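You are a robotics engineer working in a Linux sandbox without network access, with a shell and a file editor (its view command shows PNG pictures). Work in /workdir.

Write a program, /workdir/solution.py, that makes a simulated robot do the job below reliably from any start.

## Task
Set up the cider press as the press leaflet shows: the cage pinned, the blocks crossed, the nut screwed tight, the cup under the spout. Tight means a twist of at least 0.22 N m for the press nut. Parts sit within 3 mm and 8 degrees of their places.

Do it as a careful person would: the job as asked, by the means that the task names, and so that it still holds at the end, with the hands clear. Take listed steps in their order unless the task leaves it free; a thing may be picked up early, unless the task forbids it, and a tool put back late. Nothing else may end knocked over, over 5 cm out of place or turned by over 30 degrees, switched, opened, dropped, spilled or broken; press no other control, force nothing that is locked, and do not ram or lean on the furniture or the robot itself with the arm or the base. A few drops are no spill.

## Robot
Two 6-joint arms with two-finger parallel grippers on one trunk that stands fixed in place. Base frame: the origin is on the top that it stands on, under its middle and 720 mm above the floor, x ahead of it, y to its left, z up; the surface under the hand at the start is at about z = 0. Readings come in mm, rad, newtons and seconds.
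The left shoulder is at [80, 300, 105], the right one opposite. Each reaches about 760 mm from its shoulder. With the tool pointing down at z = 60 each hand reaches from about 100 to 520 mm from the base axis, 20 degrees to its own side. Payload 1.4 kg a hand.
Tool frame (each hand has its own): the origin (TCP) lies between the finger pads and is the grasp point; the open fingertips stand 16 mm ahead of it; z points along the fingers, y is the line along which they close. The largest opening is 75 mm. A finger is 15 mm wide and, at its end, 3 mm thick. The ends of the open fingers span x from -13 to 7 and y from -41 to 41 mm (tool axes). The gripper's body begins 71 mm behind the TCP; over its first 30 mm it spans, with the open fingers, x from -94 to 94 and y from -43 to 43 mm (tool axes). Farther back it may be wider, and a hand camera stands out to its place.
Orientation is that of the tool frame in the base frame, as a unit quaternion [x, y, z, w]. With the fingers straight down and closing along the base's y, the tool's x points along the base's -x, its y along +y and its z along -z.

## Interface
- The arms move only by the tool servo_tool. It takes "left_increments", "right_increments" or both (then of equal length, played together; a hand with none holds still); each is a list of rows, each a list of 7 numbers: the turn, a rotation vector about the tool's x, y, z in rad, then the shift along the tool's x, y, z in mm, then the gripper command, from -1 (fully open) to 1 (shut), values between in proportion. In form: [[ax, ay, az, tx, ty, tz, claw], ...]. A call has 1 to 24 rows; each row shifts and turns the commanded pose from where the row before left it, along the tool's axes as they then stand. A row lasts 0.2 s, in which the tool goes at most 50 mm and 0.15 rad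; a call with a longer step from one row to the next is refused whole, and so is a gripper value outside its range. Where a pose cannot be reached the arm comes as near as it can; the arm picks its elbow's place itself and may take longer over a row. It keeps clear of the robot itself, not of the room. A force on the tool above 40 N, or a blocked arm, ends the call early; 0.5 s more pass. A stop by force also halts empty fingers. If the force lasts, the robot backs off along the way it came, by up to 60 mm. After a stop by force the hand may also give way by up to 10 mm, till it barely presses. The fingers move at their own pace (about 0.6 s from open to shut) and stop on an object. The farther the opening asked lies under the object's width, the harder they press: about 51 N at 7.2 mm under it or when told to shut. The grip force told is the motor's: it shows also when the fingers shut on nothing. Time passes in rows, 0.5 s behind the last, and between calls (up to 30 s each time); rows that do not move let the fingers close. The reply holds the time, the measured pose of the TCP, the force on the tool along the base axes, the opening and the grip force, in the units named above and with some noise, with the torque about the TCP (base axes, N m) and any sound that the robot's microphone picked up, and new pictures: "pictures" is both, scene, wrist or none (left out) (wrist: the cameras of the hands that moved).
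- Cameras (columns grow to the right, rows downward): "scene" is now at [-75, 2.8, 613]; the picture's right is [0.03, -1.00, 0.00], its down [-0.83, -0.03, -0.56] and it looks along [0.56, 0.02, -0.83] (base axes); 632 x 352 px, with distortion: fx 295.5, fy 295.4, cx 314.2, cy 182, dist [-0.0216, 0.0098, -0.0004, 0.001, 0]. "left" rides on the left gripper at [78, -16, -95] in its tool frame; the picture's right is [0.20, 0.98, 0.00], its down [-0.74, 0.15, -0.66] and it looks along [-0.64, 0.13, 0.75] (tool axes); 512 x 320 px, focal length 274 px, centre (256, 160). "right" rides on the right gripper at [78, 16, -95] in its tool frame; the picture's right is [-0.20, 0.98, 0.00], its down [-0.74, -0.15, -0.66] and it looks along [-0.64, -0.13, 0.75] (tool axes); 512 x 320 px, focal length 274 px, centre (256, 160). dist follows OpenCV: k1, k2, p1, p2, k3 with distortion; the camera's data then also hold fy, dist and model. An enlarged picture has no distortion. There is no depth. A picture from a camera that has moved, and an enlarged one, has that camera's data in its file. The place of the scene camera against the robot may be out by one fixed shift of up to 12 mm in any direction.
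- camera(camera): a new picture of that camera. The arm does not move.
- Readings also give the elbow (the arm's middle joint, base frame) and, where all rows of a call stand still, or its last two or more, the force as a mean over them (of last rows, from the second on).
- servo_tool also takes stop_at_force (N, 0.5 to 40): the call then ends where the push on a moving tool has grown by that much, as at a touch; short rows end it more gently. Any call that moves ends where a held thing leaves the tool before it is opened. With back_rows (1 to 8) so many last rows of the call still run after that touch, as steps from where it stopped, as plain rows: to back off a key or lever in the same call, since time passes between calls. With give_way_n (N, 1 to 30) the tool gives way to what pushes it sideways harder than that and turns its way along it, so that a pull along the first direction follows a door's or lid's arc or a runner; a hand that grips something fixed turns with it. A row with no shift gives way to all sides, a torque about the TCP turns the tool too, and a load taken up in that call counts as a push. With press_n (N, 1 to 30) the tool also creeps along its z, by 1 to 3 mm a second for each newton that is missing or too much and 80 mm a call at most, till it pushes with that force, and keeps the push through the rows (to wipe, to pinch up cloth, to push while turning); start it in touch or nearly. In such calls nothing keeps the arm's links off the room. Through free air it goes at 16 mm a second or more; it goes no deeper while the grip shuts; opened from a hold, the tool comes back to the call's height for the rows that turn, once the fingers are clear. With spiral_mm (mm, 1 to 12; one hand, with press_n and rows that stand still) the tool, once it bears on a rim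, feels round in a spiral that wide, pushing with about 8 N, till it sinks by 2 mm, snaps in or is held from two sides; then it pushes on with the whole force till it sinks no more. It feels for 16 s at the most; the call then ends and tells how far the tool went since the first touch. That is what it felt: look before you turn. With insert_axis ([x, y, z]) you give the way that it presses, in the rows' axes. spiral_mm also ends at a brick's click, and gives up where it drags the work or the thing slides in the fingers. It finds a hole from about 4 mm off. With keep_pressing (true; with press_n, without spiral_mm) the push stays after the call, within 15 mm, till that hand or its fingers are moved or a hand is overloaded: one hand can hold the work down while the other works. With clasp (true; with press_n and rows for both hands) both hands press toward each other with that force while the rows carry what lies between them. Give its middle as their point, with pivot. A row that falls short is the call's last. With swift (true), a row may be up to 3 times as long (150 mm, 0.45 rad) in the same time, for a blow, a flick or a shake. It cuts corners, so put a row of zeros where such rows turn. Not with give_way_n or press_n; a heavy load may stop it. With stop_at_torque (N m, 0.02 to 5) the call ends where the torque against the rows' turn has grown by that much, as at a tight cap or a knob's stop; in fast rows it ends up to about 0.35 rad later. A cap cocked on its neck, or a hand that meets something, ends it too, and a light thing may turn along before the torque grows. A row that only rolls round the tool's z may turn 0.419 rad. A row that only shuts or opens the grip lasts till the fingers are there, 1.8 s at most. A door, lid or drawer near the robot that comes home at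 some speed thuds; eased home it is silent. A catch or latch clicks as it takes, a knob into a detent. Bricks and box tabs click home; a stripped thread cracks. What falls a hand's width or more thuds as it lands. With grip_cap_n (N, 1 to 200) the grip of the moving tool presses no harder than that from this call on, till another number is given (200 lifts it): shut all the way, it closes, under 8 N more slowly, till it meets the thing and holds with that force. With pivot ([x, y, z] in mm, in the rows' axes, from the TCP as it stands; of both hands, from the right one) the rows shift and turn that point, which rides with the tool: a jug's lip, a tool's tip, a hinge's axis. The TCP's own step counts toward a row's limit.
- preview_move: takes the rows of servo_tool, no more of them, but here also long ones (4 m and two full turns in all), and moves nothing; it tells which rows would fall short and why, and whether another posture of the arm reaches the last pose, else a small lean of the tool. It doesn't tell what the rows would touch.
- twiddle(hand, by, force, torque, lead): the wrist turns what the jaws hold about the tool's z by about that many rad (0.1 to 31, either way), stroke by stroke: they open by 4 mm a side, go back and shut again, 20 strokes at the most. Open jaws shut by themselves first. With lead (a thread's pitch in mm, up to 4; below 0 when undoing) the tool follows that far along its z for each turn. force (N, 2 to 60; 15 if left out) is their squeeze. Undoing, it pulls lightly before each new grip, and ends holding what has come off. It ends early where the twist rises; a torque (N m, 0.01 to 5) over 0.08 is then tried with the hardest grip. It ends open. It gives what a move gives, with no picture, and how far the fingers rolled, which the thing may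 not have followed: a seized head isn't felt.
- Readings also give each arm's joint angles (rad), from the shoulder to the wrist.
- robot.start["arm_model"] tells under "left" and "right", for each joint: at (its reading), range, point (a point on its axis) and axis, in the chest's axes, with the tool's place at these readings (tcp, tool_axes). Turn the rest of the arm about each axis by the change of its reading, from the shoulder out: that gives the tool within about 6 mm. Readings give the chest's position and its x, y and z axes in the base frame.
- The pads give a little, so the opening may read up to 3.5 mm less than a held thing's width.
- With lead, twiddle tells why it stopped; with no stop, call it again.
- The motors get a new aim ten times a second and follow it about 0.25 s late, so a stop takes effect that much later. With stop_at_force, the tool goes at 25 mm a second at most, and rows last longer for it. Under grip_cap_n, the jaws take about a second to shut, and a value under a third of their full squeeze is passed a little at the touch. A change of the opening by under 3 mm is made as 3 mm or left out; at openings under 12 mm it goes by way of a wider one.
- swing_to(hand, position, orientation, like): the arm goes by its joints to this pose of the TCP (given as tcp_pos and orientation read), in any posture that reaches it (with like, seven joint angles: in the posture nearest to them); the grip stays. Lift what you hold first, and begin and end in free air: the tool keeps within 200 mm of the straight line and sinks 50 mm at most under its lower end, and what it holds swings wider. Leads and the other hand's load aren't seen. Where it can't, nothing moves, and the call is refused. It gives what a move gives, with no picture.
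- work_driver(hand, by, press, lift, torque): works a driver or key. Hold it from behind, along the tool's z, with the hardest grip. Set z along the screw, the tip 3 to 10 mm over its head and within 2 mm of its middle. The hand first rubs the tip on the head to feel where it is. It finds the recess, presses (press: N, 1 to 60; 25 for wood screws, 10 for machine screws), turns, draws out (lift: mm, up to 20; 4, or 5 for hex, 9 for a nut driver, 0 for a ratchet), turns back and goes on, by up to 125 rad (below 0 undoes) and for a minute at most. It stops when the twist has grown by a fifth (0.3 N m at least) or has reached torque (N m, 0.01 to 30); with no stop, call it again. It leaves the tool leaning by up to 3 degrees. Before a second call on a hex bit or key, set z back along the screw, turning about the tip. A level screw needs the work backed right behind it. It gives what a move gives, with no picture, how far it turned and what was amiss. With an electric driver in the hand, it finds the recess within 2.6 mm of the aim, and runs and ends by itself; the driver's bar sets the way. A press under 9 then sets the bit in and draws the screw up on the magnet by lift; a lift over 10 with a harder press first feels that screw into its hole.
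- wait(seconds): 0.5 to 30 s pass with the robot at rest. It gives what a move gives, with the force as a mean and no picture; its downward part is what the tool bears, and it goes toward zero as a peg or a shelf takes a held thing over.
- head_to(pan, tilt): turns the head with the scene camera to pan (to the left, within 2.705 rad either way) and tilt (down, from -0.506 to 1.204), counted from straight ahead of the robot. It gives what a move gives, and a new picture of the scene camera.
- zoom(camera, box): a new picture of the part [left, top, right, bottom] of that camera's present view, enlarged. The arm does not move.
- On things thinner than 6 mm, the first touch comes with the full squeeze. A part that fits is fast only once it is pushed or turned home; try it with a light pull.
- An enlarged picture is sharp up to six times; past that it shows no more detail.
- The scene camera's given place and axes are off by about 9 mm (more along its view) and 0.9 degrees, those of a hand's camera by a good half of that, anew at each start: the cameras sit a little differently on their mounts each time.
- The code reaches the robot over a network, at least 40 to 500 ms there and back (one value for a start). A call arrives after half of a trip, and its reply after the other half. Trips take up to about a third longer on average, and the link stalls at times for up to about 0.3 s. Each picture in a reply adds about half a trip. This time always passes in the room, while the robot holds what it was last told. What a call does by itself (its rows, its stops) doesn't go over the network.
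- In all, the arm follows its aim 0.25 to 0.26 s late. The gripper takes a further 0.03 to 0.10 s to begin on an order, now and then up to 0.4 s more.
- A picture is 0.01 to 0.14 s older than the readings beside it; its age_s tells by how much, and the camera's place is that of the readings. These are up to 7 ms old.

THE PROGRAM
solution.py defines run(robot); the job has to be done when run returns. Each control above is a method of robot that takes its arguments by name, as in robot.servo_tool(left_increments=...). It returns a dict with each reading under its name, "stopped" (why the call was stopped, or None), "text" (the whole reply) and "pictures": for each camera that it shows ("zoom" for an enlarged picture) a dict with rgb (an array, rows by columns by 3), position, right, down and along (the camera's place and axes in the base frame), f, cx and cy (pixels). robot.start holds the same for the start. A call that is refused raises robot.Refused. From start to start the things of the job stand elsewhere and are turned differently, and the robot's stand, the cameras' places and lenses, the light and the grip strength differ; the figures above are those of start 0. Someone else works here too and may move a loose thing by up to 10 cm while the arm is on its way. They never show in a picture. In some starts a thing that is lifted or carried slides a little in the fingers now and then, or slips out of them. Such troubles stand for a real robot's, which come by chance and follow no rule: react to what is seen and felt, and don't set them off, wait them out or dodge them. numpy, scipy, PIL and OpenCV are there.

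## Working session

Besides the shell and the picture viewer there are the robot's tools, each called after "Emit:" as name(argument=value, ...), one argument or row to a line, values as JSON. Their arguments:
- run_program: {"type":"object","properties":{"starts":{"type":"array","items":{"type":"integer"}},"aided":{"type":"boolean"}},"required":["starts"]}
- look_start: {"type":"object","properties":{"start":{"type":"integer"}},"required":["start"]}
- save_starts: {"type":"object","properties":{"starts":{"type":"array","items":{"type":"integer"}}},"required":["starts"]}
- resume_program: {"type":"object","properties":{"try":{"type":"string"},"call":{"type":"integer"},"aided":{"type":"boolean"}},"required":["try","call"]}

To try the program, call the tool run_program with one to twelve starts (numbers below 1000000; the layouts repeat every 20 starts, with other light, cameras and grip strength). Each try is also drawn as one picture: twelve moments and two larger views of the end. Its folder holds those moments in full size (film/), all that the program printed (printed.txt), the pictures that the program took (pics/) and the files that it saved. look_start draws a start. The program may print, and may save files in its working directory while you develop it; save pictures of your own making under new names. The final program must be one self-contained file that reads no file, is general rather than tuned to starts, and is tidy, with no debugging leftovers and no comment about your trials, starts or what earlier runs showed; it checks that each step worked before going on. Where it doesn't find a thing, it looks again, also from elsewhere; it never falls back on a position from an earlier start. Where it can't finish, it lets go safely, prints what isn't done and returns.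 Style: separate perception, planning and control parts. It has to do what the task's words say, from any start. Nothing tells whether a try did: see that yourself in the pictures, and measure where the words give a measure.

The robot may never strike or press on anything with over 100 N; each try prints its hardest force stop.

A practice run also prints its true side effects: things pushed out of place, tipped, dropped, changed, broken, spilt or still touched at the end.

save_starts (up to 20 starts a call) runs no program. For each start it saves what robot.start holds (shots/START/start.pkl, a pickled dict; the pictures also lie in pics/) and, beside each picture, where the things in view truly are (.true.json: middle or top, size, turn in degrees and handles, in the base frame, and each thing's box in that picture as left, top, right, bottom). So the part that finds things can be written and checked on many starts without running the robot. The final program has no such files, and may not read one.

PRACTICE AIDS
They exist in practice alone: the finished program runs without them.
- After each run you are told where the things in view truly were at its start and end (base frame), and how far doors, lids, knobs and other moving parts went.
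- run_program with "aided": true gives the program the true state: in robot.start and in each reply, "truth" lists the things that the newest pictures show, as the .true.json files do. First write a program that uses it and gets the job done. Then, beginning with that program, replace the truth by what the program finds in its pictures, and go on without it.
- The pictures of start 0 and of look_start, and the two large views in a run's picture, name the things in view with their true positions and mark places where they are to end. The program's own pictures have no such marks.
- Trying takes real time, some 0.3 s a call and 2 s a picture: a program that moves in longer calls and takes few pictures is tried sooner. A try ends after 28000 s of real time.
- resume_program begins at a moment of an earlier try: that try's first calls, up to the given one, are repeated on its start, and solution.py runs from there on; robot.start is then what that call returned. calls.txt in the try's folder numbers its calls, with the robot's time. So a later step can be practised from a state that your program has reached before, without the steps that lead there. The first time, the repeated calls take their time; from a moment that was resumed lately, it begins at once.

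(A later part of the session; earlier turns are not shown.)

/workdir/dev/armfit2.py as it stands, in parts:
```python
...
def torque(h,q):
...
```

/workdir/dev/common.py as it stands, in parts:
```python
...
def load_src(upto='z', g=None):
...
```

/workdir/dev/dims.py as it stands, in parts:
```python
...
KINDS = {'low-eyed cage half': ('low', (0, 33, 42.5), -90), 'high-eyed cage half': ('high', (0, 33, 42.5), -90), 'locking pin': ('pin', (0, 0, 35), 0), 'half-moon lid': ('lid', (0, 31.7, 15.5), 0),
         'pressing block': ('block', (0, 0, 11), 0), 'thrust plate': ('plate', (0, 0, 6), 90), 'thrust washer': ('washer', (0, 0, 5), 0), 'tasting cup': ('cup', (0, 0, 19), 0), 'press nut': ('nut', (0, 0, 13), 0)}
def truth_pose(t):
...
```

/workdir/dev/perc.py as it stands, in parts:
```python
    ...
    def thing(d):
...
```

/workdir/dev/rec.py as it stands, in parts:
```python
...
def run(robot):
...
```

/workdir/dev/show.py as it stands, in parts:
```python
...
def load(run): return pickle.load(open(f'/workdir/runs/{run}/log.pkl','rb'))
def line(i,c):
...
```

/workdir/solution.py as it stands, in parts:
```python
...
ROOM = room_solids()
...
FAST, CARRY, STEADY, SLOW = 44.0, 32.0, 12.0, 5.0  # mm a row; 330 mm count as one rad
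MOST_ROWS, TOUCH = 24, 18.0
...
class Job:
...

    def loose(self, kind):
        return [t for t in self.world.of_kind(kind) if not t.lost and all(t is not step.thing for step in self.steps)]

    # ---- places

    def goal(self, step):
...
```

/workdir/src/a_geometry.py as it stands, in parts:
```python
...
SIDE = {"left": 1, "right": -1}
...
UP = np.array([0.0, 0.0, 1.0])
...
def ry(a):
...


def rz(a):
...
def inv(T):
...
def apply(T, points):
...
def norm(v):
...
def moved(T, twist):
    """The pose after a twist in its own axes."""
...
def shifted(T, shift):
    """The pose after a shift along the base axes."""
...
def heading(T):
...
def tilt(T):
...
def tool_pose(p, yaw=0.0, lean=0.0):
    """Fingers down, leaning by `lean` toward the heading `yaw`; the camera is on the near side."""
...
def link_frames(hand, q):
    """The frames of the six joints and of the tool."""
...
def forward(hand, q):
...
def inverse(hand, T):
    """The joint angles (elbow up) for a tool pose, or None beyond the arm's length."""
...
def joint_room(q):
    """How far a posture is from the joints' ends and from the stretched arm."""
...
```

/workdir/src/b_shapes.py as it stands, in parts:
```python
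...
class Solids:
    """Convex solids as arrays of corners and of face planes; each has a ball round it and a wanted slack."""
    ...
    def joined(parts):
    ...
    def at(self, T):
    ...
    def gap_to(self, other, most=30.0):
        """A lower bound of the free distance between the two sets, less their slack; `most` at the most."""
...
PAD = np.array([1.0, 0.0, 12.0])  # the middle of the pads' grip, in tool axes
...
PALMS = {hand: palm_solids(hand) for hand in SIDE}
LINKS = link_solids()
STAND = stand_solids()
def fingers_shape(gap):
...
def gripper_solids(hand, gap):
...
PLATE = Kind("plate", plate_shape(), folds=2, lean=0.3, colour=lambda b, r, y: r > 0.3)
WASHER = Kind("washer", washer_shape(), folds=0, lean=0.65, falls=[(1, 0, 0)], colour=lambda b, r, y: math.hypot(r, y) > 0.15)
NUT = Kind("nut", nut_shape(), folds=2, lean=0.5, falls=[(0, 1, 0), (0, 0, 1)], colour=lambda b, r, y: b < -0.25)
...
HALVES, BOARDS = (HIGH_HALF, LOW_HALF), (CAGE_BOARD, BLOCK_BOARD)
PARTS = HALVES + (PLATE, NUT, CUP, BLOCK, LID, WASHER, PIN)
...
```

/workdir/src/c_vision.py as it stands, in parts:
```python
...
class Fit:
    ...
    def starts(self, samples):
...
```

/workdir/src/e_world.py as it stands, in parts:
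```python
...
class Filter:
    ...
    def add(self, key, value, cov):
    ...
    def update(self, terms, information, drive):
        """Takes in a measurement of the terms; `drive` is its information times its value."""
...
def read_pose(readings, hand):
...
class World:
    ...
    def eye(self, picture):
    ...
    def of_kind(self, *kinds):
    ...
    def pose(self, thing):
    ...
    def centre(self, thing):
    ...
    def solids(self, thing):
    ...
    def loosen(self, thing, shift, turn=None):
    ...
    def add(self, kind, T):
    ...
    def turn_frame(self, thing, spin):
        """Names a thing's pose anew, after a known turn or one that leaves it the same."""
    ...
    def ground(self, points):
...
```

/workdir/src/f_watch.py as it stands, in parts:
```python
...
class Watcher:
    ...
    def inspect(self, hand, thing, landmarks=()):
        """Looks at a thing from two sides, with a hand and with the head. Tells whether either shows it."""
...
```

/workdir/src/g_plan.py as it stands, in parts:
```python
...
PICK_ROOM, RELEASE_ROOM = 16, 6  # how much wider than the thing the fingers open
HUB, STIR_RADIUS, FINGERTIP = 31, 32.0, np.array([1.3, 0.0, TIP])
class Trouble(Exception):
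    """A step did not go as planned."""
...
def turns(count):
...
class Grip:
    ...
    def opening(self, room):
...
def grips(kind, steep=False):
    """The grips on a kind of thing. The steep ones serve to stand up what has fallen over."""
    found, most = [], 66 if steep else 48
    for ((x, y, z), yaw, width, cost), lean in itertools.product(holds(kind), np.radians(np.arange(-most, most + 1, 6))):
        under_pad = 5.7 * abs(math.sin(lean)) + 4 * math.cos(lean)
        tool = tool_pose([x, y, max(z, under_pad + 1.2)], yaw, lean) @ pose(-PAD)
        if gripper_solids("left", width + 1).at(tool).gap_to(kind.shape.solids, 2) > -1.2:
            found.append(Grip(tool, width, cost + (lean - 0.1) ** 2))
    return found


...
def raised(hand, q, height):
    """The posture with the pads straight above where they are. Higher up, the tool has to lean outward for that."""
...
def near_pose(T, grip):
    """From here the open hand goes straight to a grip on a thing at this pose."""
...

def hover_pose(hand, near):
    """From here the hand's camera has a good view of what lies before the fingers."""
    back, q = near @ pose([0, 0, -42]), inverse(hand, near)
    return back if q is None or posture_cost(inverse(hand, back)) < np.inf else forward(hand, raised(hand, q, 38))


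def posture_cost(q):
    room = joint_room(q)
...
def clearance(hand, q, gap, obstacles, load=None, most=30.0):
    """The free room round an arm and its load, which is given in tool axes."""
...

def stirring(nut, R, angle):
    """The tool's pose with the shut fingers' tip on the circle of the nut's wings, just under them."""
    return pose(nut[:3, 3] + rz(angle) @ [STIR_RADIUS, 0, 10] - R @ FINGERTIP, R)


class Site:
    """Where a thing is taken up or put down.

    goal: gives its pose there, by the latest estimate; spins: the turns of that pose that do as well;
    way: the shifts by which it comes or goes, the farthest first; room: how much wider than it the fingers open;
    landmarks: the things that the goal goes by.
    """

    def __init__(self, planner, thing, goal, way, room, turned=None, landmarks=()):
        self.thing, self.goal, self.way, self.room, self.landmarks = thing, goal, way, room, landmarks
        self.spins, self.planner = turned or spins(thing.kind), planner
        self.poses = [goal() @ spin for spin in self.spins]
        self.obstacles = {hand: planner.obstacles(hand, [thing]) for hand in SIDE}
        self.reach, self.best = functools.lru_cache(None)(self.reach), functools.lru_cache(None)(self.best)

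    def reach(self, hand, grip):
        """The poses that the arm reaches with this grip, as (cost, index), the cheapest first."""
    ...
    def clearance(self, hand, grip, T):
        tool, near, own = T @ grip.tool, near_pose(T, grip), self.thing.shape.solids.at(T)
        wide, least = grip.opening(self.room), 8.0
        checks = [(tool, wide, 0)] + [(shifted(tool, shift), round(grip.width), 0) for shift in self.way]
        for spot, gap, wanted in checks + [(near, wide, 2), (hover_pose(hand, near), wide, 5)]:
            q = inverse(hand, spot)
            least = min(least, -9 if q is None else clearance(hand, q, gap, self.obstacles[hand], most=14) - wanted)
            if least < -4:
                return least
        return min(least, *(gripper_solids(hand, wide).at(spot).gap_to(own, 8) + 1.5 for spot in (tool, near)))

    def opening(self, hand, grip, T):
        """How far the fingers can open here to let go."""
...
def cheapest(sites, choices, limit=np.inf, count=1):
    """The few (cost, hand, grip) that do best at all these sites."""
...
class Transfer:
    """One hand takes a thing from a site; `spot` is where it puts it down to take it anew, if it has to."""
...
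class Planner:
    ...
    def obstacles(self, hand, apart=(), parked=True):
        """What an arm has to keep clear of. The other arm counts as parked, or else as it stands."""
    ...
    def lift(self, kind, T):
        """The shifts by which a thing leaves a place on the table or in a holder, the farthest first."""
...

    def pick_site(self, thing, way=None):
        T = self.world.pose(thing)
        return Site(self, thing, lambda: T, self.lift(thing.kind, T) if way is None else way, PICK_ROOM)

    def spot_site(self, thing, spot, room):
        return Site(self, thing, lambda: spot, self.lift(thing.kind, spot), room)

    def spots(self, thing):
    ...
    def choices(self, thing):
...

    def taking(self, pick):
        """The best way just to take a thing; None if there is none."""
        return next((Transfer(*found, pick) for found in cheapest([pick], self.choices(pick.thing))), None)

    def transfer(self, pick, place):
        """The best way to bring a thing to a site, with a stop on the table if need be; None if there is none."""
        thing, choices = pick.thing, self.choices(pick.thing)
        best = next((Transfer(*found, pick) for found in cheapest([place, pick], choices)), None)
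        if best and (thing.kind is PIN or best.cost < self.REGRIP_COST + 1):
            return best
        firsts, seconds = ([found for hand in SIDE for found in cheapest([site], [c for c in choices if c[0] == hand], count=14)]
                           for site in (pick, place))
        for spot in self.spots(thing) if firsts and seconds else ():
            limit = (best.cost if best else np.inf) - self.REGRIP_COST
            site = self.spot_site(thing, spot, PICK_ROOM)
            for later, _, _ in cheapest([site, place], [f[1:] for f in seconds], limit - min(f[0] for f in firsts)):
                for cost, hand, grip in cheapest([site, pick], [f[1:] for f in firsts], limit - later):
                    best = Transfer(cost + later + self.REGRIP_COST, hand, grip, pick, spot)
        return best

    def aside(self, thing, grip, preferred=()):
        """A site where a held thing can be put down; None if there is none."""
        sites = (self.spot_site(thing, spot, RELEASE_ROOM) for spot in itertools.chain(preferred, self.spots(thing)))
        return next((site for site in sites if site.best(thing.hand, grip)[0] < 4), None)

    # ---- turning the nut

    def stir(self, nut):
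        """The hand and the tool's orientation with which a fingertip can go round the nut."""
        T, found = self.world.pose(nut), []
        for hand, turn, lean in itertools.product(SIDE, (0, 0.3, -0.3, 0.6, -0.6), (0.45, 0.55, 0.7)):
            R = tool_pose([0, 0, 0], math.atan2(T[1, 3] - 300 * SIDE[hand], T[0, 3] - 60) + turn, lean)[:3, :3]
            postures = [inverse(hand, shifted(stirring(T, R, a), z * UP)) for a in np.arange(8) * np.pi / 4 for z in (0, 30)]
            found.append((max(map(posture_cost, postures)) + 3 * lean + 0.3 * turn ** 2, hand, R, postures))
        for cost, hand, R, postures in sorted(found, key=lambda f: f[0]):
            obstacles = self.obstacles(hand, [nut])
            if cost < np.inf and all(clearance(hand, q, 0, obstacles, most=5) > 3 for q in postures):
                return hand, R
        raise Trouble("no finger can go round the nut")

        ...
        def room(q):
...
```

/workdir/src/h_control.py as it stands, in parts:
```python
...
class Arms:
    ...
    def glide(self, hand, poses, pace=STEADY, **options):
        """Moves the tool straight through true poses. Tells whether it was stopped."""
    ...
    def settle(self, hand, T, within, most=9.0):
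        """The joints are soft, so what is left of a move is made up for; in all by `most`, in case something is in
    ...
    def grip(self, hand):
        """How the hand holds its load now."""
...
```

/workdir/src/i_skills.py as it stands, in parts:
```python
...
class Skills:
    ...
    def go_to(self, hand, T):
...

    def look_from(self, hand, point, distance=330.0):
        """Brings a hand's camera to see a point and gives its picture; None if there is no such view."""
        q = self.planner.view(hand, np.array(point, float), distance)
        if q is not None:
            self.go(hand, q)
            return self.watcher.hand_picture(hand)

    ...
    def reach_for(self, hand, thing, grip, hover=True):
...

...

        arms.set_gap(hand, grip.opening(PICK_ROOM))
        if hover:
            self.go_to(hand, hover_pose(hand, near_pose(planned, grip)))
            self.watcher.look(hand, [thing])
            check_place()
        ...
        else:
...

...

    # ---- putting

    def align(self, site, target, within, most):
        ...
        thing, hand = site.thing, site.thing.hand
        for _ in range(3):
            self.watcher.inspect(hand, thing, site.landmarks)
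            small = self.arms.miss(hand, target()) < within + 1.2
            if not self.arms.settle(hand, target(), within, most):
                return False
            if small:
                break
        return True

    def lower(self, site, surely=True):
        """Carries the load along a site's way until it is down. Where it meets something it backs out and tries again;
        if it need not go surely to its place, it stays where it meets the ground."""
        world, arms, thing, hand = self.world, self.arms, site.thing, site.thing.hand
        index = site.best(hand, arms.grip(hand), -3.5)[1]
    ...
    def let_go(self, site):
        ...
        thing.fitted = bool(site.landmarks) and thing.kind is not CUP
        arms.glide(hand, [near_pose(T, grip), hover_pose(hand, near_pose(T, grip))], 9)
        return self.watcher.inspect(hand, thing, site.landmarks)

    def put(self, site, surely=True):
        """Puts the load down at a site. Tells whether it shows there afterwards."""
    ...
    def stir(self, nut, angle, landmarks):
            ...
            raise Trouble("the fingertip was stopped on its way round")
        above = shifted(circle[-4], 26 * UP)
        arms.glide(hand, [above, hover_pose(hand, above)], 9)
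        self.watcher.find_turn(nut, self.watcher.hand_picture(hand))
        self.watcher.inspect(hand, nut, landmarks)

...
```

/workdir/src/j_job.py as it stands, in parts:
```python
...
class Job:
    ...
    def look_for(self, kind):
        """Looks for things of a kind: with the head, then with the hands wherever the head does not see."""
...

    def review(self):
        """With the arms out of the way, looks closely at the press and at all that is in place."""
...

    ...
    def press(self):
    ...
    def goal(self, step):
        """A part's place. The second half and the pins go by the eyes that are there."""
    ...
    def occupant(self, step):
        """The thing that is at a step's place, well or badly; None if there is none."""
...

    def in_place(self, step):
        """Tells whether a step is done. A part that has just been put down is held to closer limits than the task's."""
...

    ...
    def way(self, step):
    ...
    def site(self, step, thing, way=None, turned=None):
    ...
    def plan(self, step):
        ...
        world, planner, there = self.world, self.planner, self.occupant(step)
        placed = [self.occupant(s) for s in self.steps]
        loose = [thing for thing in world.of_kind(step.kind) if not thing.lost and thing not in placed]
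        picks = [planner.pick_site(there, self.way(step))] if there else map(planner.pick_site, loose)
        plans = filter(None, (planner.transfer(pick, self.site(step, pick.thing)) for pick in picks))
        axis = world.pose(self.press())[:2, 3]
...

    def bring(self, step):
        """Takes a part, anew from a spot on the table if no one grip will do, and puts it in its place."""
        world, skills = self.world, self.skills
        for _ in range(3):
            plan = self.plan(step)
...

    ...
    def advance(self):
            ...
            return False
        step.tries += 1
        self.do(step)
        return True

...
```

```bash
cd /workdir && cat > dev/mklay.py <<'E'
"""tmp/L{n}.pkl: layouts in true coordinates (from the survey where there is one, else from the truth lists)"""
import sys; sys.path.insert(0,'/workdir/dev')
from common import *
load_src('g', globals())
import dims
NAME={'low':'low-eyed half','high':'high-eyed half'}
for sid in range(20):
    tr={}
    for f in glob.glob(f'/workdir/shots/{sid}/pics/*.true.json'):
        for t in json.load(open(f))['things']: tr[t['name'],tuple(t['centre'])]=t
    tr=list(tr.values()); parts=[(NAME.get(k,k),T) for k,T in (dims.truth_pose(t) for t in tr if t['name'] in dims.KINDS)]
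    f=f'/workdir/tmp/lay{sid}.pkl'
    if os.path.exists(f):
        L=pickle.load(open(f,'rb')); A=[];B=[]
        for n,T in L:
            c=[P for m,P in parts if m==n and norm((P-T)[:2,3])<35]
            if c and n not in NAME.values(): A.append(T[:2,3]); B.append(min(c,key=lambda P:norm((P-T)[:2,3]))[:2,3])
        A,B=np.array(A),np.array(B); a,b=A-A.mean(0),B-B.mean(0); th=math.atan2((a[:,0]*b[:,1]-a[:,1]*b[:,0]).sum(),(a*b).sum())
        X=pose([*B.mean(0),0],rz(th))@pose([*-A.mean(0),0]); L=[(n,X@T) for n,T in L]
    else:
        L=list(parts); bb=[t for t in tr if t['name']=='block board']; blocks=[T for n,T in parts if n=='block']
        for t in tr:
            if t['name']=='cage board': L.append(('cage board',pose([*t['centre'][:2],0],rz(np.radians(t['yaw']+90)))))
        c=bb[0]['centre'] if bb else [335,-420]
        L.append(('block board',pose([c[0],c[1],0]))); y=-105 if c[1]>-385 else -155; x=242 if c[0]<305 else 292
        L+=[('press',pose([x,y,0])),('leaflet',pose([x+303,y-285,0]))]
        for n,cnt,T in (('block',4,pose([c[0]-70,c[1]+85,10],rz(np.pi/2))),('lid',2,pose([c[0]-85,c[1]-70,10],rz(-np.pi/2)))):
            if sum(m==n for m,_ in L)<cnt: print(sid,'lacks',n)
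    pickle.dump(L,open(f'/workdir/tmp/L{sid}.pkl','wb')); print(sid,len(L),[T[:2,3].round() for n,T in L if n in('press','leaflet')],end='; ')
E
python3 dev/mklay.py; cat > dev/fake.py <<'E'
"""fake.py starts..: runs the job on a kinematic stand-in, where the estimate is the truth"""
import sys; sys.path.insert(0,'/workdir/dev')
from common import *
load_src('z', globals())
np.set_printoptions(precision=2, suppress=True, linewidth=170)
BY={k.name:k for k in KINDS}
class Refused(Exception): pass
class Fake:
    Refused=Refused
    def __init__(s,sid):
        s.start=pickle.load(open(f'/workdir/shots/{sid}/start.pkl','rb')); s.T={h:read_pose(s.start,h) for h in SIDE}; s.gap={h:75. for h in SIDE}; s.clock=0; s.width=0; s.calls=0; s.pics=0; s.torque=lambda:0
    def servo_tool(s,left_increments=None,right_increments=None,**kw):
        for h,rows in (('left',left_increments),('right',right_increments)):
            if not rows: continue
            assert 1<=len(rows)<=24,len(rows)
            for r in rows:
                assert norm(r[:3])<=0.15 and norm(r[3:6])<=50,r
                s.T[h]=moved(s.T[h],np.array(r[3:6]+r[:3])); q=inverse(h,s.T[h]); assert joint_room(q)>-0.01,(h,q)
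                s.gap[h]=max(37.5*(1-r[6]),s.width if r[6]==1 else 0)
            s.clock+=0.2*len(rows)
        s.clock+=0.65; s.calls+=1; out={'stopped':None,'clock':s.clock}
        for h in SIDE: out.update({h+'_tcp_pos':s.T[h][:3,3],h+'_orientation':Rotation.from_matrix(s.T[h][:3,:3]).as_quat(),h+'_finger_gap':s.gap[h],h+'_joint angles':np.insert(inverse(h,s.T[h]),2,0),h+'_wrist_torque':[0,0,s.torque()],h+'_ft_force':[0,0,0]})
        return out
def seat(W,t):
    pts=apply(W.pose(t),t.shape.skin); W.filter.value[t]=shifted(W.pose(t),-UP*(pts[:,2]-W.ground(pts).clip(max=17 if t.kind is PLATE else 10)).min())
def setup(sid,log=None):
    R=Fake(sid); J=Job(R); W=J.world; V=J.watcher; log=[] if log is None else log
    for n,T in pickle.load(open(f'/workdir/tmp/L{sid}.pkl','rb')): W.add(BY[n],T)
    for t in W.things:
        if t.kind in PARTS: seat(W,t)
    V.unseen=V.unseen[:0]
    def pic(*a): R.pics+=1; R.clock+=0.5; return True
    def observe(p,focus=(),most=0): W.filter.cov*=0.3; return list(focus)
    V.survey=V.search_fall=V.aim_head=V.hand_picture=V.scene_picture=V.table_picture=V.find_turn=pic; V.calibrate=lambda p:0; V.observe=observe
    g=J.arms.shut
    def shut(hand,thing,grip): R.width=grip.width; g(hand,thing,grip)
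    J.arms.shut=shut; u=J.arms.set_gap
    def set_gap(hand,gap):
        if gap: R.width=0
        u(hand,gap)
    J.arms.set_gap=set_gap; tk=J.skills.take
    def take(p):
        if p.spot is not None or p.cost>2.5: log.append('%s:%s%.1f%s'%(p.thing.kind.name[:4],p.hand[0],p.cost,'' if p.spot is None else ' via'))
        tk(p)
    J.skills.take=take; st=J.planner.stroke; si=J.planner.stir
    def stroke(n): r=st(n); log.append('%s%.0f'%(r[0][0],np.degrees(r[3]))); return r
    def stir(n): r=si(n); log.append('stir %s%.2f'%(r[0][0],math.acos(-r[1][2,2]))); return r
    J.planner.stroke,J.planner.stir=stroke,stir
    R.torque=lambda: 0.6*any(t.threaded and W.pose(t)[2,3]<W.pose(J.press())[2,3]+NUT_SEAT for t in W.things)
    return R,J
if __name__=='__main__':
    MOST_TROUBLES=3
    for sid in map(int,sys.argv[1:]):
        log=[]; R,J=setup(sid,log); t=time.process_time(); J.run(); print(sid,'clock %.0f calls %d pics %d cpu %.0f'%(R.clock,R.calls,R.pics,time.process_time()-t),' '.join(log),flush=True)
E
export OMP_NUM_THREADS=1 OPENBLAS_NUM_THREADS=1; (timeout 550 python3 dev/fake.py 0 4 6 7 > tmp/f1.txt 2>&1 &  timeout 550 python3 dev/fake.py 8 10 11 13 > tmp/f2.txt 2>&1; wait); cut -c1-250 tmp/f1.txt tmp/f2.txt
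```

```text
0 18 [array([ 241., -105.]), array([ 545., -391.])]; 1 18 [array([ 291., -155.]), array([ 595., -441.])]; 2 18 [array([ 292., -155.]), array([ 595., -440.])]; 3 18 [array([ 292., -155.]), array([ 595., -440.])]; 4 18 [array([ 291., -154.]), array([ 603., -420.])]; 5 lacks block
5 17 [array([ 292., -155.]), array([ 595., -440.])]; 6 18 [array([ 291., -104.]), array([ 594., -391.])]; 7 17 [array([ 291., -155.]), array([ 599., -434.])]; 8 18 [array([ 291., -154.]), array([ 600., -422.])]; 9 17 [array([ 290., -153.]), array([ 588., -439.])]; 10 18 [array([ 291., -155.]), array([ 593., -441.])]; 11 18 [array([ 291., -105.]), array([ 609., -388.])]; 12 18 [array([ 291., -154.]), array([ 595., -441.])]; 13 17 [array([ 291., -155.]), array([ 595., -441.])]; 14 18 [array([ 291., -154.]), array([ 595., -442.])]; 15 lacks lid
15 17 [array([ 292., -155.]), array([ 595., -440.])]; 16 18 [array([ 292., -105.]), array([ 595., -390.])]; 17 18 [array([ 292., -155.]), array([ 595., -440.])]; 18 18 [array([ 292., -155.]), array([ 595., -440.])]; 19 18 [array([ 292., -155.]), array([ 595., -440.])]; The press is set up.
0 clock 736 calls 253 pics 222 cpu 29 lid:r2.3 via bloc:r2.6 stir r0.45 stir r0.45 l103 r77 l103 r77 l95 r86
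The press is set up.
4 clock 740 calls 263 pics 240 cpu 52 high:l2.5 via bloc:r3.5 via bloc:r3.5 via stir r0.45 stir r0.45 r103 l86 r95 l86 r95 l86
The press is set up.
6 clock 661 calls 230 pics 212 cpu 26 bloc:r3.1 stir r0.45 stir r0.45 r112 l103 r112 l95 r86
Trouble: no block is found within reach.
Trouble: no block is found within reach.
Trouble: no block is found within reach.
Not done: the near upper block, the thrust plate, the washer, the press nut, the cup.
7 clock 383 calls 133 pics 149 cpu 17 high:l2.5 via bloc:r3.2 bloc:r3.5 via
Trouble: no washer is found within reach.
Trouble: no washer is found within reach.
Trouble: no washer is found within reach.
Not done: the washer, the press nut, the cup.
8 clock 534 calls 185 pics 195 cpu 62 low-:l4.2 via high:l2.5 via bloc:r3.5 via bloc:r3.5 via bloc:r3.2
The press is set up.
10 clock 746 calls 262 pics 240 cpu 33 high:l2.5 via bloc:r3.2 bloc:r3.5 via plat:l3.7 via stir r0.45 stir r0.45 r103 l86 r95 l86 r95 l86
Trouble: no block is found within reach.
Trouble: no block is found within reach.
Trouble: no block is found within reach.
Not done: the near upper block, the thrust plate, the washer, the press nut, the cup.
11 clock 337 calls 118 pics 128 cpu 30 
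Trouble: no low-eyed half is found within reach.
Trouble: no low-eyed half is found within reach.
Trouble: no low-eyed half is found within reach.
Not done: the low-eyed cage half, the high-eyed cage half, the far locking pin, the locking pin by the spout, the far lid, the near lid, the left lower block, the right lower block, the far upper block, the near upper block, the thrust plate, the was
13 clock 14 calls 4 pics 10 cpu 0 
```

```bash
cd /workdir && cat > dev/plan2.py <<'E'
"""plan2.py starts..: plans every step (teleporting the parts) and tells what limits those without a plan"""
from fake import *
from collections import Counter
def why(site,hand,grip,T,W):
    tool,near=T@grip.tool,near_pose(T,grip); wide=grip.opening(site.room); out=[]
    O=[(t.kind.name[:5],W.solids(t)) for t in W.things if t is not site.thing]+[('room',ROOM)]
    for nm,spot,gap,w in [('grip',tool,wide,0)]+[('way',shifted(tool,s),round(grip.width),0) for s in site.way]+[('near',near,wide,2),('hover',hover_pose(hand,near),wide,5)]:
        q=inverse(hand,spot)
        if q is None: out.append((-9,nm+':reach')); continue
        F=link_frames(hand,q); L=[l.at(f) for l,f in zip(LINKS,F)]; G=gripper_solids(hand,gap).at(F[-1])
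        for n,p in (('fing',fingers_shape(gap).solids.at(F[-1])),('palm',PALMS[hand].at(F[-1])),('arm',Solids.joined(L[1:]))):
            out+=[(p.gap_to(o)+2.5*('cage' in m or 'block' in m and o.radii.max()>100)-w,f'{nm}:{n}-{m}') for m,o in O]
        out+=[(G.gap_to(L[2])-2-w,nm+':self'),(G.gap_to(Solids.joined(L[:2]))+6-w,nm+':self01')]
    out+=[(gripper_solids(hand,wide).at(s).gap_to(site.thing.shape.solids.at(T),8)+1.5,'own') for s in (tool,near)]
    return min(out)
def limits(site,W,P):
    res=[]
    for hand,grip in P.choices(site.thing):
        for c,i in site.reach(hand,grip)[:24]: res.append((site.clearance(hand,grip,site.poses[i]),hand,grip,i))
    res.sort(key=lambda r:-r[0]); rs=[(why(site,h,g,site.poses[i],W),h) for r,h,g,i in res[:25]]; rs.sort(key=lambda r:-r[0][0])
    return 'reach %d, ok %s, best %s'%(len(res),dict(Counter(r[1][0] for r in res if r[0]>-1)),['%s %.0f %s'%(h[0],*w) for w,h in rs[:3]])
def check(J,verbose=True):
    W,P=J.world,J.planner; line=[]; bad=[]
    for st in J.steps:
        t0=time.process_time()
        for n in range(3):
            plan=J.plan(st)
            if not plan or plan.spot is None: break
            line.append('%s via(%s%.1f)'%(st.kind.name[:4],plan.hand[0],plan.cost)); W.filter.value[plan.thing]=plan.spot
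        placed=[J.occupant(s) for s in J.steps]; loose=[t for t in W.of_kind(st.kind) if t not in placed]
        if not loose: line.append('(no %s)'%st.kind.name); loose=[W.add(st.kind,np.eye(4))]; plan=None
        elif not plan or plan.spot is not None:
            bad.append((st.name,loose[0]))
            if verbose:
                th=loose[0]; print('   NO PLAN',st.name,W.centre(th).round(),'tilt %.0f'%np.degrees(tilt(W.pose(th))))
                print('      pick',limits(P.pick_site(th),W,P)); print('      place',limits(J.site(st,th),W,P))
        elif plan.cost>2.5: line.append('%s %s%.1f'%(st.kind.name[:4],plan.hand[0],plan.cost))
        if time.process_time()-t0>12: line.append('[%.0fs]'%(time.process_time()-t0))
        W.filter.value[plan.thing if plan else loose[0]]=J.goal(st)
    return line,bad
if __name__=='__main__':
    for sid in map(int,sys.argv[1:]):
        R,J=setup(sid); line,bad=check(J); print(sid,' '.join(line),flush=True)
E
export OMP_NUM_THREADS=1 OPENBLAS_NUM_THREADS=1; (timeout 560 python3 dev/plan2.py 1 2 3 5 7 8 9 16 17 > tmp/f1.txt 2>&1 &  timeout 560 python3 dev/plan2.py 11 12 13 14 15 18 19 > tmp/f2.txt 2>&1; wait); cut -c1-200 tmp/f1.txt tmp/f2.txt
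```

```text
1 high via(l2.5) bloc via(r3.5) [15s] bloc via(r3.4)
   NO PLAN the thrust plate [ 569. -169.    6.] tilt 0
      pick reach 51, ok {}, best ['r -16 hover:fing-leafl', 'r -17 hover:fing-leafl', 'r -18 near:fing-leafl']
      place reach 45, ok {'r': 45}, best ['r 4 own', 'r 4 own', 'r 4 own']
2 low- via(l2.5) high via(l2.5) bloc r2.9 bloc via(r3.5)
   NO PLAN the thrust plate [ 462. -167.    6.] tilt 0
      pick reach 84, ok {}, best ['r -15 near:palm-pin', 'r -17 near:palm-block', 'r -19 grip:palm-low-e']
      place reach 45, ok {'r': 45}, best ['r 4 own', 'r 4 own', 'r 4 own']
3 high via(l2.5) bloc via(r3.4) bloc via(r3.3)
5 low- via(l2.5) high via(l2.5) bloc r3.2 bloc via(r3.4) (no block) wash via(l2.9)
7 high via(l2.5) bloc r3.2 bloc via(r3.5) (no block)
   NO PLAN the washer [179. 272.  14.] tilt 36
      pick reach 241, ok {}, best ['r -2 grip:fing-cage ', 'r -2 grip:fing-cage ', 'l -8 near:self01']
      place reach 49, ok {'r': 39, 'l': 10}, best ['r 2 grip:fing-plate', 'r 2 grip:fing-plate', 'r 2 grip:fing-plate']
8 low- via(l4.2) high via(l2.5) bloc via(r3.5) [20s] bloc via(r3.5) bloc r3.2
   NO PLAN the thrust plate [ 468. -323.    6.] tilt 0
      pick reach 290, ok {}, best ['r -12 grip:fing-leafl', 'r -12 grip:fing-leafl', 'r -12 grip:fing-leafl']
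      place reach 46, ok {'r': 46}, best ['r 4 own', 'r 4 own', 'r 4 own']
9 high via(l2.5) bloc r3.1 bloc via(r3.5)
16 lid via(r3.0) lid via(r2.2) bloc via(r5.1)
17 low- via(l2.7) high via(l2.5) bloc via(r3.5) [14s] bloc via(r3.5)
   NO PLAN the near upper block [ 193. -281.   14.] tilt 20
      pick reach 741, ok {}, best ['r -4 hover:self01', 'r -4 hover:self01', 'r -6 hover:self01']
      place reach 350, ok {'l': 39, 'r': 115}, best ['l 4 own', 'r 4 own', 'l 4 own']
11 
12 high via(l2.5) bloc r3.2 bloc via(r3.5) bloc via(r5.6) plat via(r2.8)
13 (no low-eyed half) high via(l2.5) bloc via(r3.6) [16s] bloc via(r3.4)
   NO PLAN the thrust plate [ 568. -148.    7.] tilt 1
      pick reach 43, ok {}, best ['r -16 hover:arm-leafl', 'r -18 near:arm-leafl', 'r -18 near:arm-leafl']
      place reach 46, ok {'r': 46}, best ['r 4 own', 'r 4 own', 'r 4 own']
14 high via(l2.5) bloc via(r3.6) [18s] bloc via(r3.5) bloc r3.1
   NO PLAN the near upper block [ 451. -172.   11.] tilt 0
      pick reach 252, ok {}, best ['r -11 grip:palm-pin', 'r -12 grip:palm-pin', 'r -14 grip:palm-block']
      place reach 240, ok {'l': 36, 'r': 27}, best ['l 4 own', 'l 4 own', 'l 4 own']
   NO PLAN the thrust plate [ 543. -165.    6.] tilt 0
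      pick reach 0, ok {}, best []
      place reach 45, ok {'r': 45}, best ['r 4 own', 'r 4 own', 'r 4 own']
15 high via(l2.5) (no lid) bloc via(r3.5) [15s] bloc via(r3.4)
18 high via(l2.5) bloc r3.2 bloc via(r3.4)
19 high via(l2.5) bloc via(r3.5) bloc via(r3.3) plat via(r3.0)
```

```bash
cd /workdir && cat > dev/t7.py <<'E'
from plan2 import *
for sid in (4,0,6):
    R,J=setup(sid); W,P=J.world,J.planner
    for st in J.steps[:13]:
        placed=[J.occupant(s) for s in J.steps]; th=[t for t in W.of_kind(st.kind) if t not in placed][0]; W.filter.value[th]=J.goal(st)
    nut=th; T=shifted(W.pose(nut),-9*UP); W.filter.value[nut]=T
    for hand in SIDE:
        O=P.obstacles(hand,[nut])
        for lean in (18,30,42,48,54):
            s=''
            for yaw in range(-180,180,10):
                tool=tool_pose(T[:3,3]+15*UP,np.radians(yaw),np.radians(lean))@pose(-PAD); c=[posture_cost(inverse(hand,shifted(tool,z*UP))) for z in (0,24)]
                s+=' ' if c[0]==np.inf else '.' if c[1]==np.inf else 'x' if min(clearance(hand,inverse(hand,shifted(tool,z*UP)),47,O) for z in (0,24))<2 else 'o' if max(c)>0.7 else '#'
            print(sid,hand[0],lean,'|'+s+'|')
print(Counter((round(np.degrees(np.arcsin(-g.tool[2,0]))),round(heading(g.tool@pose(R=ry(np.pi))),2)) for g in grips(NUT,True) if g.width==31 and g.tool[2,0]<-0.4).keys())
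E
python3 dev/t7.py
```

```text
4 l 18 |                                    |
4 l 30 |                                    |
4 l 42 |        .######.                    |
4 l 48 |       .#########                   |
4 l 54 |      .##########.                  |
4 r 18 |                 .........          |
4 r 30 |                .##########.        |
4 r 42 |               .###########.        |
4 r 48 |               .############        |
4 r 54 |                ############        |
0 l 18 |                                    |
0 l 30 |       ..######.                    |
0 l 42 |      .##########.                  |
0 l 48 |      ############                  |
0 l 54 |     .##########x#.                 |
0 r 18 |                   .........        |
0 r 30 |                 .##########.       |
0 r 42 |                 .###########       |
0 r 48 |                 .###########       |
0 r 54 |                 .###########       |
6 l 18 |                                    |
6 l 30 |         .......                    |
6 l 42 |       o#########o                  |
6 l 48 |      .###########.                 |
6 l 54 |      #############                 |
6 r 18 |                  .........         |
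6 r 30 |                .###########.       |
6 r 42 |                .###########.       |
6 r 48 |                #############       |
6 r 54 |                ##x#######x##       |
dict_keys([(24, 0.0), (30, 0.0), (36, 0.0), (42, 0.0), (48, 0.0), (54, 0.0), (60, 0.0), (66, 0.0), (48, 0.25), (54, 0.25), (60, 0.25), (66, 0.25), (48, -0.25), (54, -0.25), (60, -0.25), (66, -0.25), (24, 0.5), (30, 0.5), (36, 0.5), (42, 0.5), (48, 0.5), (24, -0.5), (30, -0.5), (36, -0.5), (42, -0.5), (48, -0.5)])
```

```bash
cd /workdir && python3 - <<'E'
import sys; sys.path.insert(0,'/workdir/dev')
from common import *
load_src('g', globals())
for yaw in (0,0.15,0.25,0.4,0.5,0.6,0.7,-0.5,-0.7):
    print(yaw,[round(gripper_solids('left',32).at(tool_pose([0,0,15],yaw,np.radians(l))@pose(-PAD)).gap_to(NUT.shape.solids,2),1) for l in (0,24,30,42,48,54)])
E
```

```text
0 [np.float64(0.8), np.float64(0.8), np.float64(0.8), np.float64(0.8), np.float64(0.8), np.float64(0.8)]
0.15 [np.float64(-1.2), np.float64(-1.1), np.float64(-1.0), np.float64(-0.9), np.float64(-0.8), np.float64(-0.7)]
0.25 [np.float64(-1.4), np.float64(-1.4), np.float64(-1.3), np.float64(-1.2), np.float64(-1.1), np.float64(-1.0)]
0.4 [np.float64(-1.4), np.float64(-1.4), np.float64(-1.3), np.float64(-1.1), np.float64(-1.0), np.float64(-0.9)]
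0.5 [np.float64(-1.2), np.float64(-0.8), np.float64(-0.6), np.float64(-0.8), np.float64(-0.8), np.float64(-1.3)]
0.6 [np.float64(-1.1), np.float64(0.1), np.float64(-1.0), np.float64(-2.8), np.float64(-3.6), np.float64(-4.2)]
0.7 [np.float64(-3.4), np.float64(-1.5), np.float64(-2.5), np.float64(-4.7), np.float64(-5.9), np.float64(-7.0)]
-0.5 [np.float64(-1.2), np.float64(-0.8), np.float64(-0.6), np.float64(-0.8), np.float64(-0.8), np.float64(-1.3)]
-0.7 [np.float64(-3.4), np.float64(-1.5), np.float64(-2.5), np.float64(-4.7), np.float64(-5.9), np.float64(-7.0)]
```

```bash
cd /workdir && cat > dev/sub.py <<'E'
def sub(f,a,b,n=1):
    f='/workdir/src/'+f; s=open(f).read(); assert s.count(a)>=1,(f,a[:80]); assert n==0 or s.count(a)==1,('many',f,a[:80]); open(f,'w').write(s.replace(a,b))
E
python3 - <<'E'
import sys; sys.path.insert(0,'dev')
from sub import sub
f='g_plan.py'
sub(f,"gap_to(kind.shape.solids, 2) > -1.2","gap_to(kind.shape.solids, 2) > -1.6")
sub(f,'''def hover_pose(hand, near):
    """From here the hand's camera has a good view of what lies before the fingers."""
    back, q = near @ pose([0, 0, -42]), inverse(hand, near)
    return back if q is None or posture_cost(inverse(hand, back)) < np.inf else forward(hand, raised(hand, q, 38))


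''','')
sub(f,'''def stirring(nut, R, angle):''','''def hover_pose(hand, near, gap, obstacles):
    """A little way back from a near pose, where the hand's camera has a good view; that pose itself if there is no room."""
    q = inverse(hand, near)
    for T in (near @ pose([0, 0, -42]), forward(hand, raised(hand, q, 38)), near @ pose([0, 0, -20])) if q is not None else ():
        if joint_room(inverse(hand, T)) > 0.04 and clearance(hand, inverse(hand, T), gap, obstacles, most=7) > 6:
            return T
    return near


def pointing(hand, point, turn, lean):
    """The tool's pose with the shut fingers' tip at a point, leaning away from the shoulder but for a turn."""
    return tool_pose(point, math.atan2(point[1] - 300 * SIDE[hand], point[0] - 60) + turn, lean) @ pose(-FINGERTIP)


def stirring(nut, R, angle):''')
sub(f,'''    landmarks: the things that the goal goes by.
    """

    def __init__(self, planner, thing, goal, way, room, turned=None, landmarks=()):''','''    landmarks: the things that the goal goes by; ahead: solids that will be in the way by the time it is used.
    """

    def __init__(self, planner, thing, goal, way, room, turned=None, landmarks=(), ahead=()):''')
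sub(f,"self.obstacles = {hand: planner.obstacles(hand, [thing]) for hand in SIDE}","self.obstacles = {hand: Solids.joined([planner.obstacles(hand, [thing]), *ahead]) for hand in SIDE}")
sub(f,"for spot, gap, wanted in checks + [(near, wide, 2), (hover_pose(hand, near), wide, 5)]:","for spot, gap, wanted in checks + [(near, wide, 2)]:")
sub(f,'''                return least
        return min(least, *(''','''                return least
        if least > 1.5 and hover_pose(hand, near, wide, self.obstacles[hand]) is near:
            least = 1.5
        return min(least, *(''')
sub(f,'''    def pick_site(self, thing, way=None):
        T = self.world.pose(thing)
        return Site(self, thing, lambda: T, self.lift(thing.kind, T) if way is None else way, PICK_ROOM)

    def spot_site(self, thing, spot, room):
        return Site(self, thing, lambda: spot, self.lift(thing.kind, spot), room)
''','''    def pick_site(self, thing, way=None, ahead=()):
        T = self.world.pose(thing)
        return Site(self, thing, lambda: T, self.lift(thing.kind, T) if way is None else way, PICK_ROOM, ahead=ahead)

    def spot_site(self, thing, spot, room=PICK_ROOM, ahead=()):
        return Site(self, thing, lambda: spot, self.lift(thing.kind, spot), room, ahead=ahead)
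''')
sub(f,'''    def transfer(self, pick, place):
        """The best way to bring a thing to a site, with a stop on the table if need be; None if there is none."""
        thing, choices = pick.thing, self.choices(pick.thing)
        best = next((Transfer(*found, pick) for found in cheapest([place, pick], choices)), None)
''','''    def transfer(self, pick, place, ahead=()):
        """The best way to bring a thing to a site, with a stop on the table if need be; None if there is none.
        If solids are ahead, it always stops, where they will leave it within reach."""
        thing, choices = pick.thing, self.choices(pick.thing)
        best = None if ahead else next((Transfer(*found, pick) for found in cheapest([place, pick], choices)), None)
''')
sub(f,"site = self.spot_site(thing, spot, PICK_ROOM)","site = self.spot_site(thing, spot, ahead=ahead)")
sub(f,'''    # ---- turning the nut
''','''    def drag(self, thing):
        """For a thing with a hole that no grip reaches: the hand, its pose with a fingertip in that hole, and the shift
        that brings the thing within reach; None if there is none."""
        world, T, shape = self.world, self.world.pose(thing), thing.shape
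        hole, floor = apply(T, 2 * shape.centre) - 3 * UP, apply(T, shape.hull)[:, 2].min()
        others = Solids.joined([STAND] + [world.solids(t) for t in world.things if t is not thing and t.kind not in BOARDS])
        tools = [(hand, pointing(hand, hole, turn, lean)) for lean in (0.4, 0.55, 0.25, 0.7)
                 for turn in (0, 0.4, -0.4, 0.8, -0.8) for hand in SIDE]
        shifts = sorted((length * turn[:3, 0] for length in (60, 110) for turn in turns(12)),
                        key=lambda shift: norm((hole + shift)[:2] - [400, 20]) + 0.7 * norm(shift))
        for shift in shifts:
            grounds = [world.ground(apply(T, shape.skin) + share * shift) for share in (0.6, 1)]
            path = [shape.solids.at(shifted(T, share * shift + 2 * UP)).gap_to(others) for share in (0.3, 0.6, 1)]
            if np.max(grounds) > floor + 4 or np.ptp(grounds[1]) > 2 or min(path) < 5:
                continue
            end = self.spot_site(thing, pose([*(hole + shift)[:2], grounds[1].mean()], rz(heading(T))))
            for hand, tool in tools if cheapest([end], self.choices(thing), 2.5) else ():
                postures = [inverse(hand, shifted(tool, s)) for s in (0 * UP, 20 * UP, shift / 2, shift, shift + 20 * UP)]
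                if all(posture_cost(q) < np.inf and clearance(hand, q, 0, end.obstacles[hand], most=5) > 2 for q in postures):
                    return hand, tool, shift

    # ---- turning the nut
''')
sub(f,"R = tool_pose([0, 0, 0], math.atan2(T[1, 3] - 300 * SIDE[hand], T[0, 3] - 60) + turn, lean)[:3, :3]","R = pointing(hand, T[:3, 3], turn, lean)[:3, :3]")
f='i_skills.py'
sub(f,'''        arms.set_gap(hand, grip.opening(PICK_ROOM))
        if hover:
            self.go_to(hand, hover_pose(hand, near_pose(planned, grip)))
''','''        arms.set_gap(hand, grip.opening(PICK_ROOM))
        if hover:
            self.go_to(hand, hover_pose(hand, near_pose(planned, grip), grip.opening(PICK_ROOM), self.planner.obstacles(hand)))
''')
sub(f,'''        arms.glide(hand, [near_pose(T, grip), hover_pose(hand, near_pose(T, grip))], 9)
''','''        self.back_off(hand, near_pose(T, grip))
''')
sub(f,'''        above = shifted(circle[-4], 26 * UP)
        arms.glide(hand, [above, hover_pose(hand, above)], 9)
''','''        self.back_off(hand, shifted(circle[-4], 26 * UP))
''')
sub(f,'''    def look_from(self''','''    def back_off(self, hand, near):
        """Takes the fingers out by way of a near pose, to where the hand's camera sees what they have left."""
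        hover = hover_pose(hand, near, round(self.world.gap[hand]), self.planner.obstacles(hand))
        self.arms.glide(hand, [near, hover], 9)

    def look_from(self''')
sub(f,'''    # ---- putting
''','''    def drag(self, thing, hand, tool, shift):
        """Pulls a thing along the table, with a fingertip in its hole."""
        world, arms, planned = self.world, self.arms, self.world.centre(thing)
        arms.set_gap(hand, 0)
        self.go_to(hand, shifted(tool, 20 * UP))
        if not self.watcher.inspect(hand, thing) or norm(world.centre(thing) - planned) > 14:
            raise Trouble(f"the {thing.kind.name} is not where it was")
        tool = shifted(tool, world.centre(thing) - planned)
        arms.settle(hand, shifted(tool, 20 * UP), 1.0, 25)
        arms.glide(hand, [tool], SLOW)
        arms.settle(hand, tool, 0.8)
        first = world.tool(hand)
        arms.glide(hand, [shifted(first, -7 * UP), shifted(first, shift - 7 * UP)], SLOW, stop_at_force=TOUCH)
        T, gone = world.pose(thing), (world.tool(hand) - first)[:3, 3] * [1, 1, 0]
        world.turn_frame(thing, inv(T) @ shifted(T, gone))
        world.loosen(thing, 4, 0.15)
        self.back_off(hand, shifted(world.tool(hand), 30 * UP))
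        if not self.watcher.inspect(hand, thing):
            raise Trouble(f"the {thing.kind.name} did not follow the finger")

    # ---- putting
''')
f='j_job.py'
sub(f,'''        for _ in range(3):
            plan = self.plan(step)
            if not plan:
                self.look_for(step.kind)
                for thing in world.of_kind(step.kind):
                    centre = world.centre(thing)
                    if not thing.fitted and (picture := skills.look_from("left" if centre[1] > 0 else "right", centre, 280)):
                        self.watcher.observe(picture, [thing])
                plan = self.plan(step)
            if not plan:
                raise Trouble(f"no {step.kind.name} is found within reach")
            skills.take(plan)
''','''        for _ in range(3):
            plan = self.plan(step)
            for remedy in (self.look_again, self.pull_near):
                if not plan:
                    remedy(step.kind)
                    plan = self.plan(step)
            if not plan:
                raise Trouble(f"no {step.kind.name} is found within reach")
            skills.take(plan)
''')
sub(f,'''        world, skills = self.world, self.skills
        for _ in range(3):''','''        skills = self.skills
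        for _ in range(3):''')
sub(f,'''    def bring(self, step):''','''    def pull_near(self, kind):
        for thing in self.loose(kind) if kind in (PLATE, WASHER) else ():
            if how := self.planner.drag(thing):
                self.skills.drag(thing, *how)

    def make_room(self):
        """Parts that lie so near the press that it would bar the hand once it is built up are moved away first."""
        world, planner, press = self.world, self.planner, self.world.pose(self.press())
        for kind, step in {step.kind: step for step in self.steps[2:]}.items():
            ahead = [s.kind.shape.solids.at(press @ s.place) for s in self.steps[:self.steps.index(step)]]
            for thing in self.loose(kind):
                if norm((world.centre(thing) - press[:3, 3])[:2]) < 290 and not planner.taking(planner.pick_site(thing, ahead=ahead), 3.5):
                    if plan := planner.transfer(planner.pick_site(thing), self.site(step, thing), ahead):
                        self.skills.take(plan)
                        self.skills.put(planner.spot_site(thing, plan.spot, RELEASE_ROOM), surely=False)

    def bring(self, step):''')
sub(f,'''        placed = [self.occupant(s) for s in self.steps]
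        loose = [thing for thing in world.of_kind(step.kind) if not thing.lost and thing not in placed]
        picks = [planner.pick_site(there, self.way(step))] if there else map(planner.pick_site, loose)
''','''        picks = [planner.pick_site(there, self.way(step))] if there else map(planner.pick_site, self.loose(step.kind))
''')
sub(f,'''    def in_place(self, step):''','''    def loose(self, kind):
        placed = [self.occupant(step) for step in self.steps if step.kind is kind]
        return [thing for thing in self.world.of_kind(kind) if not thing.lost and thing not in placed]

    def in_place(self, step):''')
sub(f,'''    def review(self):''','''    def look_again(self, kind):
        """Looks for the things of a kind, and at each loose one from near by."""
        self.look_for(kind)
        for thing in self.loose(kind):
            centre = self.world.centre(thing)
            if picture := self.skills.look_from("left" if centre[1] > 0 else "right", centre, 280):
                self.watcher.observe(picture, [thing])

    def review(self):''')
sub(f,'''        step.tries += 1
''','''        if step is self.steps[0]:
            self.make_room()
        step.tries += 1
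''')
sub('g_plan.py','''    def taking(self, pick):
        """The best way just to take a thing; None if there is none."""
        return next((Transfer(*found, pick) for found in cheapest([pick], self.choices(pick.thing))), None)''','''    def taking(self, pick, limit=np.inf):
        """The best way just to take a thing; None if there is none."""
        return next((Transfer(*found, pick) for found in cheapest([pick], self.choices(pick.thing), limit)), None)''')
E
python3 - <<'E'
import re
s=open('/workdir/dev/plan2.py').read()
s=s.replace("+[('near',near,wide,2),('hover',hover_pose(hand,near),wide,5)]","+[('near',near,wide,2)]")
s=s.replace('''    for st in J.steps:
        t0=time.process_time()
        for n in range(3):
            plan=J.plan(st)
''','''    def take(p): line.append('EARLY %s(%s%.1f)'%(p.thing.kind.name[:4],p.hand[0],p.cost)); W.filter.value[p.thing]=p.spot
    def drag(t,hand,tool,shift):
        line.append('DRAG %s %s%s'%(t.kind.name[:4],hand[0],shift[:2].round())); T=W.pose(t); W.filter.value[t]=pose(T[:3,3]+shift,rz(heading(T))); seat(W,t)
    J.skills.take,J.skills.put,J.skills.drag=take,lambda *a,**k:0,drag; t0=time.process_time(); J.make_room(); line.append('{%.0fs}'%(time.process_time()-t0))
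    for st in J.steps:
        t0=time.process_time()
        for n in range(3):
            plan=J.plan(st)
            if not plan: J.pull_near(st.kind); plan=J.plan(st)
''')
open('/workdir/dev/plan2.py','w').write(s)
import pickle,numpy as np
L=pickle.load(open('/workdir/tmp/L9.pkl','rb')); T=np.eye(4); T[:2,3]=356,-405; L.append(('block board',T)); pickle.dump(L,open('/workdir/tmp/L9.pkl','wb'))
E
export OMP_NUM_THREADS=1 OPENBLAS_NUM_THREADS=1; (timeout 560 python3 dev/plan2.py 1 2 3 8 9 16 0 6 > tmp/f1.txt 2>&1 &  timeout 560 python3 dev/plan2.py 11 12 14 15 19 4 10 > tmp/f2.txt 2>&1; wait); cut -c1-200 tmp/f1.txt tmp/f2.txt
```

```text
1 {1s} high via(l2.5) bloc via(r3.5) [13s] bloc via(r3.4)
2 {1s} low- via(l2.5) high via(l2.5) bloc r2.9 bloc via(r3.5) DRAG plat r[-55.  95.]
3 EARLY plat(r4.1) {1s} high via(l2.5) bloc via(r3.5) bloc via(r3.2)
8 {1s} low- via(l4.2) high via(l2.5) bloc via(r3.5) [16s] bloc via(r3.4) bloc r3.2 DRAG wash l[-30. -52.]
9 {2s} high via(l2.5) bloc r2.9 bloc via(r3.4) DRAG plat r[  0. 110.] plat via(r2.2)
16 {1s} lid via(r3.0) lid via(r2.2)
0 {1s} lid via(r2.3)
6 {1s} bloc r3.1
   NO PLAN the near upper block [ 193. -281.   14.] tilt 20
      pick reach 741, ok {}, best ['r -2 near:self01', 'r -3 near:self01', 'r -4 near:self01']
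      place reach 350, ok {'l': 39, 'r': 115}, best ['l 4 own', 'r 4 own', 'l 4 own']
11 {5s}
12 {1s} high via(l2.5) bloc r3.2 bloc via(r3.5) bloc via(r4.3) plat via(r2.8)
14 {1s} high via(l2.5) bloc via(r3.6) [17s] bloc via(r3.5) bloc r3.1 DRAG plat r[-55.  95.]
15 EARLY bloc(r3.4) {2s} high via(l2.5) (no lid) bloc via(r3.4) DRAG plat r[-55.  95.]
19 {0s} high via(l2.5) bloc via(r3.5) bloc via(r3.2)
4 {0s} high via(l2.5) bloc via(r3.5) bloc via(r3.4)
10 {0s} high via(l2.5) bloc r3.2 bloc via(r3.5) plat via(l3.7)
```

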